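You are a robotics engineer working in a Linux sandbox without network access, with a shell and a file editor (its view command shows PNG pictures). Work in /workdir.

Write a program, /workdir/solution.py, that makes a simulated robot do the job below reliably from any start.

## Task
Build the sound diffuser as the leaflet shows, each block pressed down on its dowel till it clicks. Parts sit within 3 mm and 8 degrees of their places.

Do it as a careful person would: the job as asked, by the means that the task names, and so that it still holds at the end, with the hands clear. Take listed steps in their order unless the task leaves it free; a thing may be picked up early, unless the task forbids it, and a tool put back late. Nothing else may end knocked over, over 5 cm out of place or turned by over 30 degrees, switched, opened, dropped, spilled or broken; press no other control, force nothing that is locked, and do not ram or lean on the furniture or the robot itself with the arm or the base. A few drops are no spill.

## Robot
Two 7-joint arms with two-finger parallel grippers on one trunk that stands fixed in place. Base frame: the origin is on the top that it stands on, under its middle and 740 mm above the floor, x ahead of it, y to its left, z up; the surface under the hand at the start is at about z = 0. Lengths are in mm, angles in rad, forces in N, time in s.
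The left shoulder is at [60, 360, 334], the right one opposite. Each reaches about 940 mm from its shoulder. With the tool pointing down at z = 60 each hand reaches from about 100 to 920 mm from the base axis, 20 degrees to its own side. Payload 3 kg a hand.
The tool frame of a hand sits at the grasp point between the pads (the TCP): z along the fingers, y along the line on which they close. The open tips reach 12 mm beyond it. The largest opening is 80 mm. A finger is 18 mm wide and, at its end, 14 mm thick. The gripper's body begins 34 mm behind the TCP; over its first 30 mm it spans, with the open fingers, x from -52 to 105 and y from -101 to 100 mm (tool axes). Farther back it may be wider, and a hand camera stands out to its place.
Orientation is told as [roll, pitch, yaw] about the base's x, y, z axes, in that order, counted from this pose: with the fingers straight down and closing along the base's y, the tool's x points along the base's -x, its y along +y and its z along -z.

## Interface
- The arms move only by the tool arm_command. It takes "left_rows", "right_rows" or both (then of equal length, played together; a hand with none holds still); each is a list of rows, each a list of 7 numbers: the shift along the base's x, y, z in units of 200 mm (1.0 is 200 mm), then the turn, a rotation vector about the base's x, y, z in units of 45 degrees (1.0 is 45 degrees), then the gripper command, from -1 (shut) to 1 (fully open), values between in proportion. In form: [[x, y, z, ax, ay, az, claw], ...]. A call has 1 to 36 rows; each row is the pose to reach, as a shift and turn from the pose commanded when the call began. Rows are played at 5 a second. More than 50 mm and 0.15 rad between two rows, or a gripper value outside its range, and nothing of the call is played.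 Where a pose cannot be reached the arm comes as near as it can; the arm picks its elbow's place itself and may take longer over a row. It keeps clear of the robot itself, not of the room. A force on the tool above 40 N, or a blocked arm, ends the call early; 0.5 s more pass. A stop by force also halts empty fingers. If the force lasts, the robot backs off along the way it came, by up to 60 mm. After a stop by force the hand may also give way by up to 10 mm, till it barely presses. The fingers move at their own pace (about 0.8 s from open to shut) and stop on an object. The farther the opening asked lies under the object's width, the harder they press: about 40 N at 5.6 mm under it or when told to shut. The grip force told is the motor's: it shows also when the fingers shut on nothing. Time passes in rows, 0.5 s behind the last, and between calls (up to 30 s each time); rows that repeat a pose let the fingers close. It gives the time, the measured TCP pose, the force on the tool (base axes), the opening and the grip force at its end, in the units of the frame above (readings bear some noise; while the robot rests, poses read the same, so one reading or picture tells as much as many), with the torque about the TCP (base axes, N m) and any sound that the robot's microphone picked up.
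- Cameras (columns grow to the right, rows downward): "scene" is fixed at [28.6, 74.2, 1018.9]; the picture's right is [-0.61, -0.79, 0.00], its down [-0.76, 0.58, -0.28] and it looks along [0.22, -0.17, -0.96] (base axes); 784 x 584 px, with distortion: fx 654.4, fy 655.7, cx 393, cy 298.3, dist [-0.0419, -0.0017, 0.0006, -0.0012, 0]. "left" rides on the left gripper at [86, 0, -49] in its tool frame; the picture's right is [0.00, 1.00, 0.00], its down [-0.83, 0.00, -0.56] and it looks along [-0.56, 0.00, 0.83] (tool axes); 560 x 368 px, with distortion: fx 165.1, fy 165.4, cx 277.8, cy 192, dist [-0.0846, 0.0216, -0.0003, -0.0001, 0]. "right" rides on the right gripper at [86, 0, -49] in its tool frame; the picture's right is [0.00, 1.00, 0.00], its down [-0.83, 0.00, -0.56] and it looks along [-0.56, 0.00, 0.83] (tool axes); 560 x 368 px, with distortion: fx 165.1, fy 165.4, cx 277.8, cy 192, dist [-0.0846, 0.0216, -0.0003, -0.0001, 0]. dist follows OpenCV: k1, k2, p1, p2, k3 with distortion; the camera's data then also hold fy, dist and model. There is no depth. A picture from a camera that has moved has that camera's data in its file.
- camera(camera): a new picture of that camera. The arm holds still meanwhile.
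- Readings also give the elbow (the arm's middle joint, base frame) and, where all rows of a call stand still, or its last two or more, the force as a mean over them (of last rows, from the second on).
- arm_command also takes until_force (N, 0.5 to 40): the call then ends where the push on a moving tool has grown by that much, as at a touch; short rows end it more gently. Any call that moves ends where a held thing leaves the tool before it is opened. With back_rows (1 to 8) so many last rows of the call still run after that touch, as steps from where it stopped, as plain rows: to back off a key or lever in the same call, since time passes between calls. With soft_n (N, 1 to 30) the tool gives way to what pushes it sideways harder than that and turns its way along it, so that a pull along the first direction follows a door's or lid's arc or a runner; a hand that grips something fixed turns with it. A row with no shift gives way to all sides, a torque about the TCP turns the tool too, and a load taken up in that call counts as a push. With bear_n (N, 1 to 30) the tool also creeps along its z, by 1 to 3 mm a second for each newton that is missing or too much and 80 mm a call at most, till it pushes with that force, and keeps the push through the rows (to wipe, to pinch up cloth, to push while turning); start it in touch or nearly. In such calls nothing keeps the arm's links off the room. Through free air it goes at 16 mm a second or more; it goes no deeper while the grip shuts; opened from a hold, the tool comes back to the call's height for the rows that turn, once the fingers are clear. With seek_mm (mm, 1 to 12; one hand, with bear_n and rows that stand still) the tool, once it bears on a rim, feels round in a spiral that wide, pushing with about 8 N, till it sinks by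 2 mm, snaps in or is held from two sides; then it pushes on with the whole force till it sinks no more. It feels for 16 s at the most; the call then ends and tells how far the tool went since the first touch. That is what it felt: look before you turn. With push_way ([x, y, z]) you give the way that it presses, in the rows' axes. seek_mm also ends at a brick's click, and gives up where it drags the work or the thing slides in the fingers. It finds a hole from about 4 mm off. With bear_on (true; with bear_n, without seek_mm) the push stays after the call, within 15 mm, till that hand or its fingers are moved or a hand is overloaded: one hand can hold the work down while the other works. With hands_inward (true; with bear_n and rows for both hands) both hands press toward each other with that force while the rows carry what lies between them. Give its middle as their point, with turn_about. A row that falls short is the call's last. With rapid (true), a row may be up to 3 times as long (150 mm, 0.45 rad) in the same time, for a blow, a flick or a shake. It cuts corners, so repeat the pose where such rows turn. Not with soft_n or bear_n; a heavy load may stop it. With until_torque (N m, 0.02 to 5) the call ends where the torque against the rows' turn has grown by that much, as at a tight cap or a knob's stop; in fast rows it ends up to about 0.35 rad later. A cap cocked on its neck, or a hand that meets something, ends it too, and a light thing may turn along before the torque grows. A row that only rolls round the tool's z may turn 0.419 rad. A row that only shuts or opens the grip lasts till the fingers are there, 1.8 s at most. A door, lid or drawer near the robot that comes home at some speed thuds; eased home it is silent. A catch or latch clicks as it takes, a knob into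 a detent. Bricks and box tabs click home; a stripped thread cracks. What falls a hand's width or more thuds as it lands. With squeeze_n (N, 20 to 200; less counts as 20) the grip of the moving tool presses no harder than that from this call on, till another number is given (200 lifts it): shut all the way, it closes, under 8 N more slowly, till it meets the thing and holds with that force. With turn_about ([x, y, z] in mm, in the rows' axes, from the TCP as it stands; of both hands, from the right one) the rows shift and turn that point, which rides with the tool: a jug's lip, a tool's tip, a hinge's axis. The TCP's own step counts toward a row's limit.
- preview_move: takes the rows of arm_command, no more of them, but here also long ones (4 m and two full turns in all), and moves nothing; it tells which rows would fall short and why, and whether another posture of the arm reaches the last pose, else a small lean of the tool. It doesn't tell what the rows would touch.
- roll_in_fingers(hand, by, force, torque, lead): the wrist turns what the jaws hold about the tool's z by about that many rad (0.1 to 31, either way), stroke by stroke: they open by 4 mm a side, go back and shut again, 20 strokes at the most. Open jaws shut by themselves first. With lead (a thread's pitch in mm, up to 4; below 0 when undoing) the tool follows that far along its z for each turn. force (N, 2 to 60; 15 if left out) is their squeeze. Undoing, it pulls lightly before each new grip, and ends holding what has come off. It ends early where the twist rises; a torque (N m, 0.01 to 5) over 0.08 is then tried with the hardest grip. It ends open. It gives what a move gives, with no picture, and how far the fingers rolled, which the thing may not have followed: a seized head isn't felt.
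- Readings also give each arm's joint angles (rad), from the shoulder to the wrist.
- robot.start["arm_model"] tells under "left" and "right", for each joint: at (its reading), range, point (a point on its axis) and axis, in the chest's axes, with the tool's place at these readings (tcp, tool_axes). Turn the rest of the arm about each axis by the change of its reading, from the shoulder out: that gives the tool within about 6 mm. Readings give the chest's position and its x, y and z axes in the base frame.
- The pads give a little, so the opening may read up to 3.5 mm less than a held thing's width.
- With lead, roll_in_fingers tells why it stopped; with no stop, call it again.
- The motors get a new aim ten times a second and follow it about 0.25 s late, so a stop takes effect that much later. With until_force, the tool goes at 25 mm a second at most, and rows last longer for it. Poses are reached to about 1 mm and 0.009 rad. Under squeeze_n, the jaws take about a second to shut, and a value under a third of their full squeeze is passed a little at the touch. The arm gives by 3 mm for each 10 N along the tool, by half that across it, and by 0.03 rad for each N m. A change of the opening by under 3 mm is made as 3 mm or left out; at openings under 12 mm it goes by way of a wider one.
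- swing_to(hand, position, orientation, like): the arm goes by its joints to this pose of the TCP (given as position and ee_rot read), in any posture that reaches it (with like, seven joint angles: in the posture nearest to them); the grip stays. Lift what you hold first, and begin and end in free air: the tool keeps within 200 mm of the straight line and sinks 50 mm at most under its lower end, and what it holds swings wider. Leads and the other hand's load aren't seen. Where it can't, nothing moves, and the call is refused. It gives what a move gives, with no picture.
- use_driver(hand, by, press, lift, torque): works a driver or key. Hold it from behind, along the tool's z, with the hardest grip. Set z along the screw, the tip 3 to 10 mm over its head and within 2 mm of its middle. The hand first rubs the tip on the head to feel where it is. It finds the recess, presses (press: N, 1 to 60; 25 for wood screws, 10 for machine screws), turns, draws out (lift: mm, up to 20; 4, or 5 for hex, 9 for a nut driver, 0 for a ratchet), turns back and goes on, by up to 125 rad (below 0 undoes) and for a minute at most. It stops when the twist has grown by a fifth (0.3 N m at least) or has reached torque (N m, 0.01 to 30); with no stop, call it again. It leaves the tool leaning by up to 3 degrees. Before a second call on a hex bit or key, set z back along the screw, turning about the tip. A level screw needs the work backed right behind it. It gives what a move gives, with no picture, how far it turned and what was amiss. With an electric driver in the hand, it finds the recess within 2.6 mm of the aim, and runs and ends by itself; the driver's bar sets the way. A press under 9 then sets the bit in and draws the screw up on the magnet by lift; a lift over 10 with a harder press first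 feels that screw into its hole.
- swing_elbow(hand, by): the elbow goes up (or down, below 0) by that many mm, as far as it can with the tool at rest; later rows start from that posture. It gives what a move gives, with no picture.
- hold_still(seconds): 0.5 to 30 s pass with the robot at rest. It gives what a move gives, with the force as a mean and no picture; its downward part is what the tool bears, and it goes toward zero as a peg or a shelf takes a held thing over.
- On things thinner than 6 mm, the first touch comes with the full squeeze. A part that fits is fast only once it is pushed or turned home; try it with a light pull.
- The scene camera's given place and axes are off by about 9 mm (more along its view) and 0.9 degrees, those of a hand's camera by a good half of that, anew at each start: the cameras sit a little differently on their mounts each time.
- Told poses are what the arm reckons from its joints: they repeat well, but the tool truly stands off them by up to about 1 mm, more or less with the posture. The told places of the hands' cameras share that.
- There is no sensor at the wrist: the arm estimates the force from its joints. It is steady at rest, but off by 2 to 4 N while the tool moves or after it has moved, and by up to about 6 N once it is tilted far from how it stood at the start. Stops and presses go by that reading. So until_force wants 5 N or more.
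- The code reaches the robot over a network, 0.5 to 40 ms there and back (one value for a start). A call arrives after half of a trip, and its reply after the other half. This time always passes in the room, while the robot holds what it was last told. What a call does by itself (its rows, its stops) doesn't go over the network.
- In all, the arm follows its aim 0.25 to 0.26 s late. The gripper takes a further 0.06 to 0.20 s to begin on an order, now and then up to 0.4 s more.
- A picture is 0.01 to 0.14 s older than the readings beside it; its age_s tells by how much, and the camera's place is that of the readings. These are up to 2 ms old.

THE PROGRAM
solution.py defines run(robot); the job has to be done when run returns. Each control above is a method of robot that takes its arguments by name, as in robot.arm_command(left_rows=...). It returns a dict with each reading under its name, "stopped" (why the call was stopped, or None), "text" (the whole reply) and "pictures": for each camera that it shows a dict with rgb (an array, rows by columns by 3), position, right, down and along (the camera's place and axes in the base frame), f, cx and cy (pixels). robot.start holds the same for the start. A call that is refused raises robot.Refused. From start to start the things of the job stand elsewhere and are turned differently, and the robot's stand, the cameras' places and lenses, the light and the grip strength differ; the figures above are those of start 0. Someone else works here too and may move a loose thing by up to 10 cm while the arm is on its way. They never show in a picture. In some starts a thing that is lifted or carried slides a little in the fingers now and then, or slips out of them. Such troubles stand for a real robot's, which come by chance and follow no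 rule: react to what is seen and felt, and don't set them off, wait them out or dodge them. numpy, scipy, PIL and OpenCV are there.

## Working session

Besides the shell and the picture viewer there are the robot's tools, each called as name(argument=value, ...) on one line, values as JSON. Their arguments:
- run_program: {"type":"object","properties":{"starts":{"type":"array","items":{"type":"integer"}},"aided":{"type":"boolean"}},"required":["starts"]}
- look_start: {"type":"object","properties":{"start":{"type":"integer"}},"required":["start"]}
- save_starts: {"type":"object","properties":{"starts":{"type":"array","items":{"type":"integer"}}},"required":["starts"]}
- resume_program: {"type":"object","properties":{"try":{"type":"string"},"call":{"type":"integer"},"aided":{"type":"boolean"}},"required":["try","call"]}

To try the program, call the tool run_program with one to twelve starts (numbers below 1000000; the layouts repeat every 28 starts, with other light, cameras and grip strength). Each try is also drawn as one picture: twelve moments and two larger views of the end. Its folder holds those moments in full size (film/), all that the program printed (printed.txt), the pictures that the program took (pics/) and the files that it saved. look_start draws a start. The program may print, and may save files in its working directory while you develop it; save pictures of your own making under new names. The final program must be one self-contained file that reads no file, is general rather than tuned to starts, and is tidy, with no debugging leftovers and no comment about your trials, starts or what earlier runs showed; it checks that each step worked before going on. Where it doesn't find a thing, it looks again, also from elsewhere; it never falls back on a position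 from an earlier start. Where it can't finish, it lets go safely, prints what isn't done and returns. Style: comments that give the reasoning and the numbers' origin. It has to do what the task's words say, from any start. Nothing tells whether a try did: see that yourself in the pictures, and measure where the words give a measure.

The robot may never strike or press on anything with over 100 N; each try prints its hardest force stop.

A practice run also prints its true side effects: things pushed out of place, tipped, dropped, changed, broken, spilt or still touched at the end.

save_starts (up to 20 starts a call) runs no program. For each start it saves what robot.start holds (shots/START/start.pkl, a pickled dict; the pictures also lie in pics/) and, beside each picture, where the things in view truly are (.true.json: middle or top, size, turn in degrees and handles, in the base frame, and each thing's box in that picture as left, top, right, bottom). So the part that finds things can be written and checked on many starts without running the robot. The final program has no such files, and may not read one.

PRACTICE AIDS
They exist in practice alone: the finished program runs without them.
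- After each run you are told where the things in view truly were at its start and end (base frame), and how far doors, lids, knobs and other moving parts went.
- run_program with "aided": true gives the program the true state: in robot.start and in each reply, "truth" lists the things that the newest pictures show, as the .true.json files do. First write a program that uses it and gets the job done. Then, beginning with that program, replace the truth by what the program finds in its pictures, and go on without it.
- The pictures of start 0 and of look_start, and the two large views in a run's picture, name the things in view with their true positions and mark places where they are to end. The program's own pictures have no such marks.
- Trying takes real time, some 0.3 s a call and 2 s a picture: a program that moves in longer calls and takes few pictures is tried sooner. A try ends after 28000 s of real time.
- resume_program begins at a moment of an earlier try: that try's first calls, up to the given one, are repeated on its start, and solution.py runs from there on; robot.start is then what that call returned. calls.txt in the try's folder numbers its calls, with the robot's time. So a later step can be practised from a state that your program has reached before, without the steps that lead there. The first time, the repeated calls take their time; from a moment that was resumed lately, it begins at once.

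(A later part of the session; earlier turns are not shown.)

View /workdir/tmp/a.png

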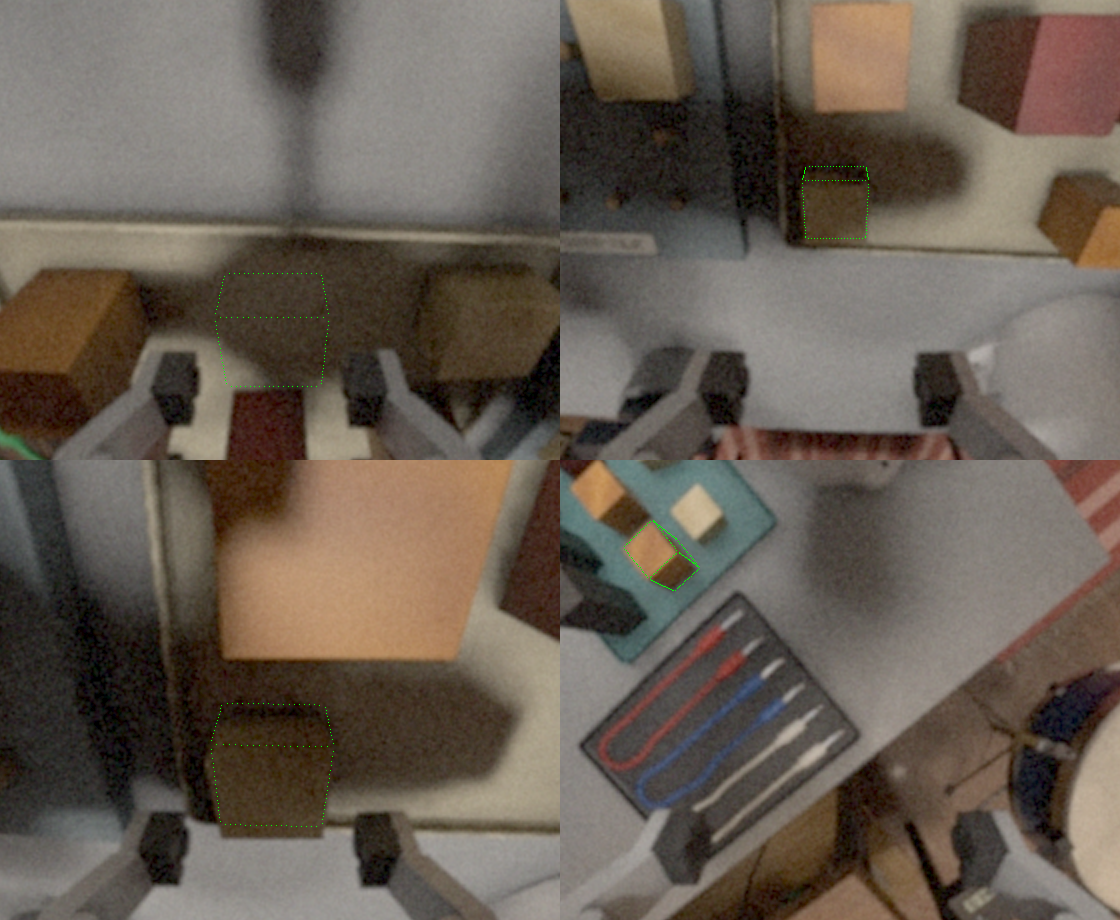

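```bash
cd /workdir/src; wc -l *.py; cat a_geometry.py b_vision.py
```

```text
  179 a_geometry.py
  510 b_vision.py
  132 c_arm.py
  244 d_plan.py
   73 debug.py
  445 e_job.py
    6 sub.py
 1589 total
"""Build the sound diffuser: press every block down on its dowel, as the leaflet shows.

The hand cameras survey the bench, calibrate themselves on the backboard, read the leaflet's plan and
list the blocks. Then the blocks go on in the leaflet's steps, one move at a time. Each move is planned
anew from the list: straight onto a dowel where a hand can do that, otherwise to a free spot first (to
stand a block up, to take it better, or to get it out of the way). Whatever doesn't go as planned ends
in a new survey and a new plan.

Lengths are in mm and angles in rad, in the base frame. A pose is [x, y, z, yaw, roll, tilt].
"""
import itertools
from dataclasses import dataclass, field

import cv2
import numpy as np
from scipy.spatial.transform import Rotation

# The kit's dimensions. The leaflet's steps go from the lowest kind of block to the tallest, which is
# also the only order that leaves room for the fingers: the blocks stand just 1 mm apart.
HEIGHT = {'pale': 25.0, 'honey': 50.0, 'red': 75.0, 'dark': 100.0}
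SIDE = 38.0
PITCH = 39.0
BOARD_SIZE = (195.0, 220.0)
BOARD_TOP = 20.0
DOWEL_TOP = 34.0
DOWEL_RIMS = ((4.0, DOWEL_TOP - 1.2), (2.8, DOWEL_TOP))    # radius and height of the chamfer's two edges
# The board's frame has its origin in the middle and x pointing away from the label, which pushes the
# grid 7 mm off centre. Cells are counted as the leaflet draws them: row by row, from the far left.
CELLS = np.array([[7 + (1.5 - row) * PITCH, (2 - column) * PITCH, 0] for row in range(4) for column in range(5)])

DOWN = np.diag([-1.0, 1.0, -1.0])       # the tool's axes when all its angles are zero
UP = np.array([0, 0, 1.0, 0, 0, 0])     # one millimetre upward, as a change of pose
PADS = 2.9                              # the pads' middle lies this far beyond the TCP
CAMERA = np.array([86.0, 0, -49.0])     # the hand camera's place in the tool frame
CEILING = BOARD_TOP + HEIGHT['dark'] + 15   # hand and load travel above the tallest block on the board
BENCH = (-40, 560, -560, 590)           # x and y range that is searched: all that the arms can work on


class Trouble(Exception):
    """A step didn't work; the program lets go safely, looks again and plans anew."""


# ---------------------------------------------------------------------------------------- geometry

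def wrap(angle, period=2 * np.pi):
    return (angle + period / 2) % period - period / 2


def unit(vector):
    return vector / (np.linalg.norm(vector, axis=-1, keepdims=True) + 1e-12)


def ramp(value, none, full):
    return np.clip((value - none) / (full - none), 0, 1)


def turn(yaw, roll=0.0, tilt=0.0):
    """In this order the tilt is about the line on which the fingers close, and leaves that line alone."""
    return Rotation.from_euler('ZXY', np.stack(np.broadcast_arrays(yaw, roll, tilt), -1)).as_matrix()


def tool_axes(pose):
    return turn(*pose[..., 3:].T) @ DOWN


def grid(x0, x1, y0, y1, z, step):
    x, y = np.meshgrid(np.arange(x0, x1, step), np.arange(y0, y1, step), indexing='ij')
    return np.stack([x, y, np.full(x.shape, z)], -1).astype(float)


def spaced(waypoints, step, angle):
    """The poses along straight legs through the waypoints, without the first one."""
    poses = []
    for a, b in zip(waypoints, waypoints[1:]):
        count = max(1, np.linalg.norm(b[:3] - a[:3]) / step, np.linalg.norm(b[3:] - a[3:]) / angle)
        poses.extend(np.linspace(a, b, int(np.ceil(count)) + 1)[1:])
    return np.array(poses)


class Box:
    """A cuboid, or a whole array of them; the columns of axes are its directions."""

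    def __init__(self, centre, size, axes=np.eye(3)):
        self.centre, self.half, self.axes = np.array(centre, float), np.array(size, float) / 2, np.array(axes, float)

    def carried(self, origin, axes):
        """This box, given in a frame that has that origin and those axes."""
        return Box(origin + axes @ self.centre, 2 * self.half, axes @ self.axes)

    @property
    def bottom(self):
        return self.centre[..., 2] - (np.abs(self.axes[..., 2, :]) * self.half).sum(-1)

    @property
    def top(self):
        return 2 * self.centre[..., 2] - self.bottom

    def distance(self, points):
        local = ((points - self.centre)[..., None, :] @ self.axes)[..., 0, :]
        return np.linalg.norm(np.maximum(np.abs(local) - self.half, 0), axis=-1)

    def gaps(self, boxes):
        """How far each of an array of boxes is from this one, by the separating axis test."""
        offset, axes = (boxes.centre - self.centre) @ self.axes, self.axes.T @ boxes.axes
        half = np.broadcast_to(boxes.half, offset.shape)
        gap = (np.abs(offset) - self.half - (np.abs(axes) * half[..., None, :]).sum(-1)).max(-1)
        close = gap < 20    # beyond that the box's own three axes tell enough
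        own = axes[close].transpose(0, 2, 1)
        ways = unit(np.concatenate([own, np.cross(np.eye(3)[:, None], own[:, None]).reshape(-1, 9, 3)], 1))
        apart = np.abs(ways @ offset[close][..., None]) - np.abs(ways @ axes[close]) @ half[close][..., None]
        apart = np.where(np.abs(ways).max(-1) > 0.5, apart[..., 0] - np.abs(ways) @ self.half, -np.inf)
        gap[close] = np.maximum(gap[close], apart.max(-1))
        return gap

    def gap(self, box):
        return self.gaps(Box([box.centre], 2 * box.half, [box.axes]))[0]

    def hides(self, eye, points, grow=-0.3):
        """Which points lie behind the box; it is shrunk a little so that its own near edges show."""
        start, ray = (eye - self.centre) @ self.axes, (points - eye) @ self.axes + 1e-9
        a, b = (-self.half - grow - start) / ray, (self.half + grow - start) / ray
        enter, leave = np.minimum(a, b).max(-1), np.maximum(a, b).min(-1)
        return (enter < leave) & (enter < 1) & (leave > 0)

    def edges(self, step=4.0):
        """Points along the edges, and the edges' directions there."""
        points, ways = [], []
        for k in np.flatnonzero(self.half):
            along = np.linspace(-1, 1, max(2, int(2 * self.half[k] / step)) + 2)[1:-1]
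            for a, b in itertools.product(*[(1, -1) if self.half[(k + n) % 3] else (0,) for n in (1, 2)]):
                local = np.roll(np.stack(np.broadcast_arrays(along, a, b), 1), k, 1)
                points.append(self.centre + (local * self.half) @ self.axes.T)
                ways.append(np.tile(self.axes[:, k], (len(along), 1)))
        return np.vstack(points), np.vstack(ways)


class Block(Box):
    """Its z axis runs from the end with the hole to the top."""

    def __init__(self, kind, centre, axes, score=0.0, sure=0.0):
        super().__init__(centre, [SIDE, SIDE, HEIGHT[kind]], axes)
        self.kind = kind
        self.score = score  # how well the pictures bear it out, 0 to 1
        self.sure = sure    # the evidence that the hole is at the end where the axes put it; 1 is one clear look

    def carried(self, origin, axes):
        return Block(self.kind, origin + axes @ self.centre, axes @ self.axes, self.score, self.sure)

    def held_at(self, pose):
        """The block in the frame of a tool at that pose."""
        axes = tool_axes(pose).T
        return self.carried(-axes @ pose[:3], axes)

    def lid(self):
        """The face that is uppermost."""
        k = np.abs(self.axes[2]).argmax()
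        centre = self.centre + self.axes[:, k] * np.sign(self.axes[2, k]) * self.half[k]
        return Box(centre, 2 * self.half * (np.arange(3) != k), self.axes)


def gripper(opening):
    """The fingers' tips and roots, and the gripper's body, in the tool frame (the hand's outline)."""
    fingers = [box for side in (1, -1) for box in (Box([0, side * (opening / 2 + 7), 0], [18, 14, 24]),
                                                   Box([0, side * (opening / 2 + 15), -23], [22, 26, 22]))]
    return fingers + [Box([0, 0, -69], [45, 200, 69])]


# What else rides on the tool: the wide back of the body, the camera's bracket, stick and housing, the wrist.
FITTINGS = [Box([0, 0, -90], [64, 190, 24]), Box([-26, 0, -60], [54, 36, 30]), Box([50, 0, -75], [50, 30, 28]),
            Box([88, 0, -66], [36, 34, 34]), Box([0, 0, -180], [100, 100, 160])]


def placed(parts, poses):
    """The parts of a hand at each of the poses, as one array of boxes (poses by parts)."""
    axes = tool_axes(poses)
    centres = poses[:, None, :3] + np.array([p.centre for p in parts]) @ axes.transpose(0, 2, 1)
    return Box(centres, [2 * p.half for p in parts], axes[:, None] @ np.array([p.axes for p in parts]))


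# ---------------------------------------------------------------------------------------- pictures

def lookup(image, uv):
    """The image's values at any array of pixel places (OpenCV wants them in rows of limited length)."""
    flat = uv.reshape(-1, 2).astype(np.float32)
    rows = np.resize(flat, (len(flat) // 512 + 1, 512, 2))
    values = cv2.remap(image, rows, None, cv2.INTER_LINEAR, borderMode=cv2.BORDER_REPLICATE)
    return values.reshape((-1,) + image.shape[2:])[:len(flat)].reshape(uv.shape[:-1] + image.shape[2:])


@dataclass
class Calibration:
    """What a hand camera learns from the backboard: how it sits on its mount, and its colour cast."""
    mount: np.ndarray = field(default_factory=lambda: np.zeros(6))
    board_colour: np.ndarray = None


class View:
    """One picture of a hand camera."""

    def __init__(self, picture, calibration, hand):
        self.rgb = cv2.GaussianBlur(picture['rgb'].astype(np.float32), (0, 0), 0.6)
        self.told_eye = np.array(picture['position'], float)
        self.told_axes = np.array([picture['right'], picture['down'], picture['along']], float).T
        self.focus = np.array([picture['f'], picture.get('fy', picture['f'])])
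        self.middle = np.array([picture['cx'], picture['cy']])
        self.dist = np.array(picture.get('dist', [0] * 5), float)
        self.calibration, self.hand = calibration, hand
        # Edge strength with the edge's direction doubled, so that its sign doesn't matter. It counts
        # relative to the brightness and levels off at 8 % a pixel: edges in shadow weigh as much.
        gx, gy = (cv2.Sobel(self.rgb, -1, *order, scale=1 / 8) / (self.rgb.mean(2, keepdims=True) + 25)
                  for order in ((1, 0), (0, 1)))
        xx, yy, xy = (gx * gx).sum(2), (gy * gy).sum(2), (gx * gy).sum(2)
        self.edge_map = cv2.GaussianBlur(np.dstack([xx - yy, 2 * xy]) / (xx + yy + 0.08 ** 2)[..., None], (0, 0), 1.0)

    @property
    def eye(self):
        return self.told_eye + self.told_axes @ self.calibration.mount[:3]

    @property
    def axes(self):
        return self.told_axes @ cv2.Rodrigues(self.calibration.mount[3:])[0]

    def project(self, points):
        local = (points - self.eye) @ self.axes
        x, y = (np.clip(local[..., k] / np.maximum(local[..., 2], 1e-3), -9, 9) for k in (0, 1))
        k1, k2, p1, p2, k3 = self.dist
        r2 = x * x + y * y
        gain = 1 + r2 * (k1 + r2 * (k2 + r2 * k3))
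        bent = [x * gain + 2 * p1 * x * y + p2 * (r2 + 2 * x * x), y * gain + p1 * (r2 + 2 * y * y) + 2 * p2 * x * y]
        return np.stack(bent, -1) * self.focus + self.middle

    def rays(self, uv):
        xy = cv2.undistortPointsIter(((uv - self.middle) / self.focus)[:, None], np.eye(3), self.dist, None, None,
                                     (cv2.TERM_CRITERIA_COUNT, 30, 0))[:, 0]
        return unit(np.c_[xy, np.ones(len(xy))] @ self.axes.T)

    def sees(self, points, boxes=(), grow=-0.3):
        uv = self.project(points)
        seen = np.asarray(((uv > 3) & (uv < np.array(self.rgb.shape[1::-1]) - 4)).all(-1))
        inside, eye = points[seen], self.eye
        hidden = [box.hides(eye, inside, 2.0) for box in self.hand] + [box.hides(eye, inside, grow) for box in boxes]
        seen[seen.copy()] = ~np.any(hidden, 0)
        return seen

    def colour(self, points):
        return lookup(self.rgb, self.project(points))

    def steepness(self, points):
        """A weight for what the view tells about level faces: high where it looks straight down on them."""
        return np.clip(unit(self.eye - points)[..., 2], 0, 1) ** 4

    def support(self, points, ways):
        """From -1 to 1: whether the picture has an edge at each point that runs the given way."""
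        uv = self.project(points)
        u, v = np.moveaxis(unit(self.project(points + ways) - uv), -1, 0)
        edge = lookup(self.edge_map, uv)
        return edge[..., 0] * (v * v - u * u) - edge[..., 1] * 2 * u * v

    def trace(self, points, ways, reach):
        """The nearest clear edge within reach (pixels) across each expected one: normal, place, strength."""
        uv = self.project(points)
        along = unit(self.project(points + ways) - uv)
        across = along[:, ::-1] * [1, -1]
        steps = np.arange(-reach - 1, reach + 1.01, 0.5)
        line = uv[:, None] + across[:, None] * steps[:, None]
        profile = sum(lookup(self.rgb, line + k * along[:, None]) for k in (-1, 0, 1)) / 3
        slope = np.linalg.norm(profile[:, 2:] - profile[:, :-2], axis=-1)
        before, here, after = slope[:, :-2], slope[:, 1:-1], slope[:, 2:]
        contrast = here / (profile[:, 2:-2].mean(-1) + 25)
        strength = contrast ** 2 / (contrast ** 2 + 0.08 ** 2) * ((here >= before) & (here > after))
        best = np.arange(len(uv)), (strength * np.exp(-(steps[2:-2] / reach) ** 2)).argmax(1)
        # A parabola through the three slopes gives the peak to a fraction of a pixel.
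        peak = 0.5 * (after[best] - before[best]) / (2 * here[best] - before[best] - after[best] + 1e-6)
        return across, (uv * across).sum(1) + steps[2:-2][best[1]] + 0.5 * np.clip(peak, -0.5, 0.5), strength[best]


def fit(views, model, start, spread, reaches=(3, 2, 1.5)):
    """Fit a model's edges to the pictures; model(numbers) gives points, directions and what may hide them.

    The numbers are held to their start within the spread, so one that the pictures don't show stays put.
    Returns the numbers and the share of the visible edges that the pictures bear out.
    """
    start, spread = np.array(start, float), np.array(spread, float)
    x = np.zeros(len(start))
    for reach in reaches:
        points, ways, boxes = model(start + x * spread)
        shown = [view.sees(points, boxes) for view in views]
        traces = [view.trace(points[k], ways[k], reach) for view, k in zip(views, shown)]
        strength = np.concatenate([t[2] for t in traces])

        def misses(at):
            moved = model(start + at * spread)[0]
            return np.concatenate([(v.project(moved[k]) * t[0]).sum(1) - t[1] for v, k, t in zip(views, shown, traces)])

        miss = misses(x)
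        slopes = np.stack([(misses(x + nudge) - miss) / 1e-3 for nudge in 1e-3 * np.eye(len(x))], 1)
        step = np.zeros(len(x))
        for scale in reach * np.array([0.8, 0.5, 0.35, 0.25, 0.25]):    # stray edges count less and less
< truncated lines 308-442 >
...np.sin(angle), 0] for angle in np.arange(8) * np.pi / 4])


def find_hole(block, views, others):
    """Weigh the block's two ends, a dark middle against a plain face, and turn its axes to suit."""
    for view, end in itertools.product(views, (1, -1)):
        middle = block.centre + end * block.half[2] * block.axes[:, 2]
        points = middle + np.vstack([1.5 * RING, 10 * RING]) @ block.axes.T    # within and around the 8 mm hole
        facing, distance = end * block.axes[:, 2] @ unit(view.eye - middle), np.linalg.norm(view.eye - middle)
        shaded = end * block.axes[2, 2] > 0.5 and distance < 230    # so near, the camera's shadow looks like a hole
        if facing > 0.25 and not shaded and view.sees(points, others).all():
            light = view.colour(points).sum(1) + 15
            contrast = 1 - light[:8].mean() / np.median(light[8:])
            pixels = facing * (view.focus[0] * 4 / distance) ** 2
            block.sure -= end * min(1, pixels / 5) * np.clip((contrast - 0.1) / 0.06, -1, 2)
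    if block.sure < 0:
        block.axes, block.sure = block.axes * [1, -1, -1], -block.sure


def flat_spots(views, blocks, fixed, corners):
    """Places to put a block down: no edge shows around them, and they lie amid things that stand on the bench."""
    plane = grid(*BENCH, 2, 4.0)
    weights = [view.sees(plane, blocks + fixed, 4.0) * view.steepness(plane) for view in views]
    edges = sum(weight * np.linalg.norm(lookup(view.edge_map, view.project(plane)), axis=-1)
                for view, weight in zip(views, weights))
    # Under a block it is flat, as the block stands there; and the edge of its shadow doesn't count.
    under = np.any([np.zeros(edges.shape)] + [block.distance(plane) < 13 for block in blocks if block.bottom < 7], 0)
    flat = under | (sum(weights) > 0.1) & (edges < 0.18 * sum(weights))
    flat &= ((plane[..., :2] > corners.min(0) - 35) & (plane[..., :2] < corners.max(0) + 35)).all(-1)
    room = 4 * cv2.distanceTransform(np.uint8(flat), cv2.DIST_L2, 5)
    return plane[::3, ::3][room[::3, ::3] > 31]     # half a block's diagonal is 27 mm


# ---------------------------------------------------------------------------------------- backboard

class Board:
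    def __init__(self, place):
        self.place = np.array(place, float)     # x, y, yaw
        self.design = []                        # the kind of block for each cell, None where it stays empty
        self.seated = set()

    def carried(self, box, place=None):
        x, y, yaw = self.place if place is None else place
        return box.carried([x, y, 0], turn(yaw))

    def block(self, cell, place=None):
        kind = self.design[cell]
        return self.carried(Block(kind, CELLS[cell] + [0, 0, BOARD_TOP + HEIGHT[kind] / 2], np.eye(3)), place)

    def blocks(self, place=None):
        return [self.block(cell, place) for cell in self.seated]

    def slab(self, top=BOARD_TOP):
        return self.carried(Box([0, 0, top / 2], [*BOARD_SIZE, top]))

    def open_cells(self, kind):
        return [cell for cell, wanted in enumerate(self.design) if wanted == kind and cell not in self.seated]

    def rims(self, cell):
        """For each height of the blocks beside the cell, tallest first: that height and the way away from them."""
        ways = {}
        for other in self.seated:
            away = turn(self.place[2]) @ (CELLS[cell] - CELLS[other]) / PITCH
            if np.linalg.norm(away) < 1.5:
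                height = HEIGHT[self.design[other]]
                ways[height] = ways.get(height, 0) + away[:2] * (np.linalg.norm(away) < 1.1)    # corners don't count
        return sorted(ways.items(), reverse=True)

    def model(self, others):
        """The board's edges for fit: its outline, the label, the dowels' tops and the seated blocks."""
        dowels = CELLS[[cell for cell in range(len(CELLS)) if not self.design or self.design[cell]]]
        edges = [Box([0, 0, BOARD_TOP], [*BOARD_SIZE, 0]).edges(7),
                 Box([-85.5, 0, BOARD_TOP + 0.3], [15.5, 102, 0]).edges(5),
                 *[(dowel + [0, 0, z] + radius * RING, np.roll(RING, -2, 0))
                   for dowel in dowels for radius, z in DOWEL_RIMS],
                 *[block.lid().edges(6) for block in self.blocks([0, 0, 0])]]
        points, ways = (np.vstack(part) for part in zip(*edges))

        def at(numbers):
            x, y, yaw, lift, roll, tilt = np.r_[numbers, 0, 0, 0][:6]
            axes = turn(yaw, roll, tilt)
            moved = (points - [0, 0, DOWEL_TOP]) @ axes.T + [x, y, DOWEL_TOP + lift]
            return moved, ways @ axes.T, [block.carried([0, 0, lift], np.eye(3)) for block in self.blocks(numbers[:3])] + others
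        return at

    def search(self, views, model, reach, count):
        """The board's place and its agreement, fitted from the best few guesses within reach of the last place."""
        points, ways, boxes = model(self.place)
        middle, shown = np.array([*self.place[:2], 0]), [np.flatnonzero(view.sees(points, boxes)) for view in views]
        shown = [k[::1 + len(k) * len(views) // 150] for k in shown]
        shifts = grid(-reach, reach + 1, -reach, reach + 1, 0, 2.5).reshape(-1, 3)
        spins = np.arange(-(reach // 5), reach // 5 + 1) * 0.025
        support = np.array([sum(view.support(middle + shifts[:, None] + (points[k] - middle) @ axes.T,
                                             ways[k] @ axes.T).sum(-1) for view, k in zip(views, shown))
                            for axes in turn(spins)])
        guesses, left = [self.place], support.max(0)
        for _ in range(count):
            best = left.argmax()
            guesses.append(self.place + [*shifts[best, :2], spins[support[:, best].argmax()]])
            left[np.linalg.norm(shifts - shifts[best], axis=1) < 6] = -np.inf
        # The board lies flat, but the arm's own errors make it seem to stand a little higher or to lean.
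        fits = [fit(views, model, [*guess, 0, 0, 0], (2, 2, 0.02, 0.7, 0.003, 0.003)) for guess in guesses]
        numbers, agreement = max(fits, key=lambda fitted: fitted[1])
        return numbers[:3], agreement

    def follow(self, views, others):
        """Measure the board's place anew: it is loose and slides when pushed. Returns whether it was seen."""
        model = self.model(others)
        place, agreement = self.search(views, model, 15, 2)
        if agreement < 0.5:     # a grid that is off by whole cells agrees nearly so well; it may have been moved
            far, far_agreement = self.search(views, model, 105, 12)
            if far_agreement > max(agreement + 0.08, 0.42):
                place, agreement = far, far_agreement
        if agreement > 0.3:
            self.place = place
        return agreement > 0.3


def find_dowels(view):
    """The board's place from one view, by the grid of warm dots on its grey face; also how many dots agree."""
    step, rim = 2.0, 52
    plane = grid(*BENCH, DOWEL_TOP - 2, step)
    colour = view.colour(plane) + 8
    warm = cv2.GaussianBlur(np.log(colour[..., 0] / colour[..., 2]), (0, 0), 1.0)
    around = cv2.dilate(warm, cv2.circle(np.zeros((15, 15), np.uint8), (7, 7), 7, 1))
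    dots = np.float32(ramp(warm - around, 0, 0.12) * view.sees(plane))
    dots = np.pad(cv2.GaussianBlur(cv2.dilate(dots, np.ones((3, 3))), (0, 0), 1.0), rim)
    best = (0, None)
    for yaw in np.radians(np.arange(-90, 90, 2)):
        offsets = np.round((CELLS @ turn(yaw).T)[:, :2] / step).astype(int) + rim
        count = sum(dots[i:i + plane.shape[0], j:j + plane.shape[1]] for i, j in offsets)
        if count.max() > best[0]:
            best = count.max(), np.r_[plane[np.unravel_index(count.argmax(), count.shape)][:2], yaw]
    return best


def calibrate(views, place):
    """Fit the camera's mount and the board's place together, from views that see the board from all sides."""
    calibration = views[0].calibration
    calibration.mount = np.zeros(6)
    # First guess: a camera that sits off its told place sees the board off by as much, whichever way it faces.
    sightings = [(view, found) for view in views for count, found in [find_dowels(view)]
                 if count > 10 and np.linalg.norm(found[:2] - place[:2]) < 30]
    if len(sightings) < 3:
        return None
    slopes = np.vstack([np.c_[np.eye(2), -view.told_axes[:2]] for view, _ in sightings])
    seen = np.concatenate([found[:2] for _, found in sightings])
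    x, y, *shift = np.linalg.solve(slopes.T @ slopes + np.diag([0, 0, 0.02, 0.02, 0.02]), slopes.T @ seen)
    outline = Board(place).model([])

    def model(numbers):
        calibration.mount = numbers[3:]
        return outline(numbers[:3])

    def best(guesses, reaches):
        spread = [5, 5, 0.03, 7, 7, 7, 0.01, 0.01, 0.01]
        return max((fit(views, model, guess, spread, reaches) for guess in guesses), key=lambda fitted: fitted[1])

    numbers = np.r_[x, y, place[2], shift, 0, 0, 0]
    for _ in range(3):
        # The dowels look the same from both ends; the label and the rim beside it tell the ends apart.
        other_end = numbers + np.r_[2 * CELLS.mean(0)[0] * turn(numbers[2])[:2, 0], np.pi, np.zeros(6)]
        numbers, _ = best([numbers, other_end], (4, 3, 2, 1.5))
        # A camera that is turned looks much like one that is shifted, and a fit can stick between the two. So it
        # starts again from several turns, each with the shift that makes up for it at a distance of 270 mm.
        turns = grid(-0.01, 0.011, -0.01, 0.011, 0, 0.01).reshape(-1, 3) - numbers[6:]
        numbers, agreement = best([numbers + np.r_[0, 0, 0, np.cross([0, 0, 270], by), by]
                                   for by in [np.zeros(3), *turns]], (2, 2, 1.5, 1.5))
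    numbers[2] = wrap(numbers[2])
    calibration.mount = numbers[3:]
    bare = (CELLS[[0, 1, 2, 3, 5, 6, 7, 8, 10, 11, 12, 13]] + [-PITCH / 2, -PITCH / 2, BOARD_TOP]) @ turn(numbers[2]).T
    calibration.board_colour = np.median(views[0].colour(bare + [*numbers[:2], 0]), 0)
    return numbers[:3] if agreement > 0.33 else None


# ---------------------------------------------------------------------------------------- leaflet

# The printed plan's colours relative to the paper: log(red / green), log(green / blue), log(green).
INKS = {'pale': (0.14, 0.33, -0.5), 'honey': (0.48, 0.61, -0.9), 'red': (0.75, 0.01, -1.5),
        'dark': (0.06, 0.01, -1.5), None: (-0.1, -0.04, -0.9)}


def triangulate(views):
    """Points in space from the features that two views share; most of them are the leaflet's print."""
    sift, marks, points = cv2.SIFT_create(contrastThreshold=0.02), [], [np.zeros((0, 3))]
    for view in views:
        keys, looks = sift.detectAndCompute(np.uint8(255 * np.sqrt(view.rgb.mean(2) / 255)), None)
        if len(keys) > 1:
            marks.append((view.eye, view.rays(np.array([key.pt for key in keys])), looks))
    for (eye, rays, looks), (eye2, rays2, looks2) in itertools.combinations(marks, 2):
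        matches = [a for a, b in cv2.BFMatcher().knnMatch(looks, looks2, k=2) if a.distance < 0.8 * b.distance]
        a, b = rays[[m.queryIdx for m in matches]], rays2[[m.trainIdx for m in matches]]
        normal = np.cross(a, b)
        size = np.linalg.norm(normal, axis=1) + 1e-9
        length = (np.cross(eye2 - eye, b) * normal).sum(1) / size ** 2
        meet = (np.abs(normal @ (eye2 - eye)) / size < 2) & (size > 0.15) & (length > 0)
        points.append(eye + a[meet] * length[meet, None])
    return np.vstack(points)


def find_sheet(views):
    """The steep plane with the most features on it: a point at its foot, and its axes (right, up, front)."""
    points = triangulate(views)
    points = points[(points[:, 2] > 20) & (points[:, 2] < 400) & (points[:, 0] > 200) & (points[:, 0] < 900)]
    if len(points) < 30:
        return None
    trios = points[np.random.default_rng(0).integers(len(points), size=(800, 3))]
    normals = unit(np.cross(trios[:, 1] - trios[:, 0], trios[:, 2] - trios[:, 0]))
    near = (np.abs(((points - trios[:, :1]) * normals[:, None]).sum(-1)) < 3) & (np.abs(normals[:, :1]) > 0.5)
    on = points[near[near.sum(1).argmax()]]
    if len(on) < 25:
        return None
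    front = np.linalg.svd(on - on.mean(0), full_matrices=False)[2][2]
    front *= -np.sign(front[0])
    right = unit(np.cross([0, 0, 1], front))
    up = np.cross(front, right)
    return on.mean(0) - up * on.mean(0)[2] / up[2], np.array([right, up, front]).T


def read_leaflet(views):
    """The plan in the leaflet's panel "from above" as a list of kinds, and the sheet as a box; or None."""
    sheet = find_sheet(views)
    if sheet is None:
        return None
    foot, axes = sheet
    flat = grid(-300, 0, -420, 420, 0, 1.0)     # an A3 sheet, wherever on it the features were
    points = foot + flat[..., 1:2] * axes[:, 0] - flat[..., :1] * axes[:, 1]
    # Each view counts by the square of the pixels that it has for a square millimetre of the sheet.
    weights = [view.sees(points) * ((view.eye - foot) @ axes[:, 2] / np.linalg.norm(points - view.eye, axis=-1) ** 3) ** 2
               for view in views]
    image = sum(w[..., None] * view.colour(points) for view, w in zip(views, weights)) / (sum(weights)[..., None] + 1e-20)
    image = np.float32(np.log(image + 3))
    mean = cv2.blur(image, (13, 13))
    rough = np.sqrt(np.maximum(cv2.blur(image * image, (13, 13)) - mean * mean, 0).sum(2))
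    neighbours = [(a, b) for a, b in itertools.combinations(range(len(CELLS)), 2)
                  if np.linalg.norm(CELLS[a] - CELLS[b]) < PITCH + 1]
    best = (0,)
    for pitch in np.arange(18, 24, 0.5):    # the panel is where even squares differ from their neighbours
        height, width = image.shape[0] - int(3 * pitch) - 1, image.shape[1] - int(4 * pitch) - 1
        cuts = [np.s_[round(row * pitch):, round(column * pitch):] for row in range(4) for column in range(5)]
        inks, roughs = ([layer[cut][:height:2, :width:2] for cut in cuts] for layer in (mean, rough))
        score = np.mean([np.minimum(np.linalg.norm(inks[a] - inks[b], axis=2), 0.5) / (roughs[a] + roughs[b] + 0.1)
                         for a, b in neighbours], 0)
        i, j = np.unravel_index(score.argmax(), score.shape)
        if score[i, j] > best[0]:
            best = score[i, j], 2 * i, 2 * j, pitch, np.array([ink[i, j] for ink in inks])
    _, i, j, pitch, colours = best
    colours -= np.percentile(mean[max(i - 40, 0):i + 100, max(j - 40, 0):j + 120], 90, axis=(0, 1))
    tones = np.c_[colours[:, 0] - colours[:, 1], colours[:, 1] - colours[:, 2], colours[:, 1]]
    misses = np.linalg.norm((tones[:, None] - np.array(list(INKS.values()))) * [1, 1, 0.15], axis=-1)
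    if misses.min(1).max() > 0.2:
        return None
    # The panel's middle is printed 125 mm right of the sheet's middle.
    centre = foot + (j + 2 * pitch - 420 - 125) * axes[:, 0] + 150 * axes[:, 1] - 10 * axes[:, 2]
    return [list(INKS)[k] for k in misses.argmin(1)], Box(centre, [440, 310, 30], axes)
```

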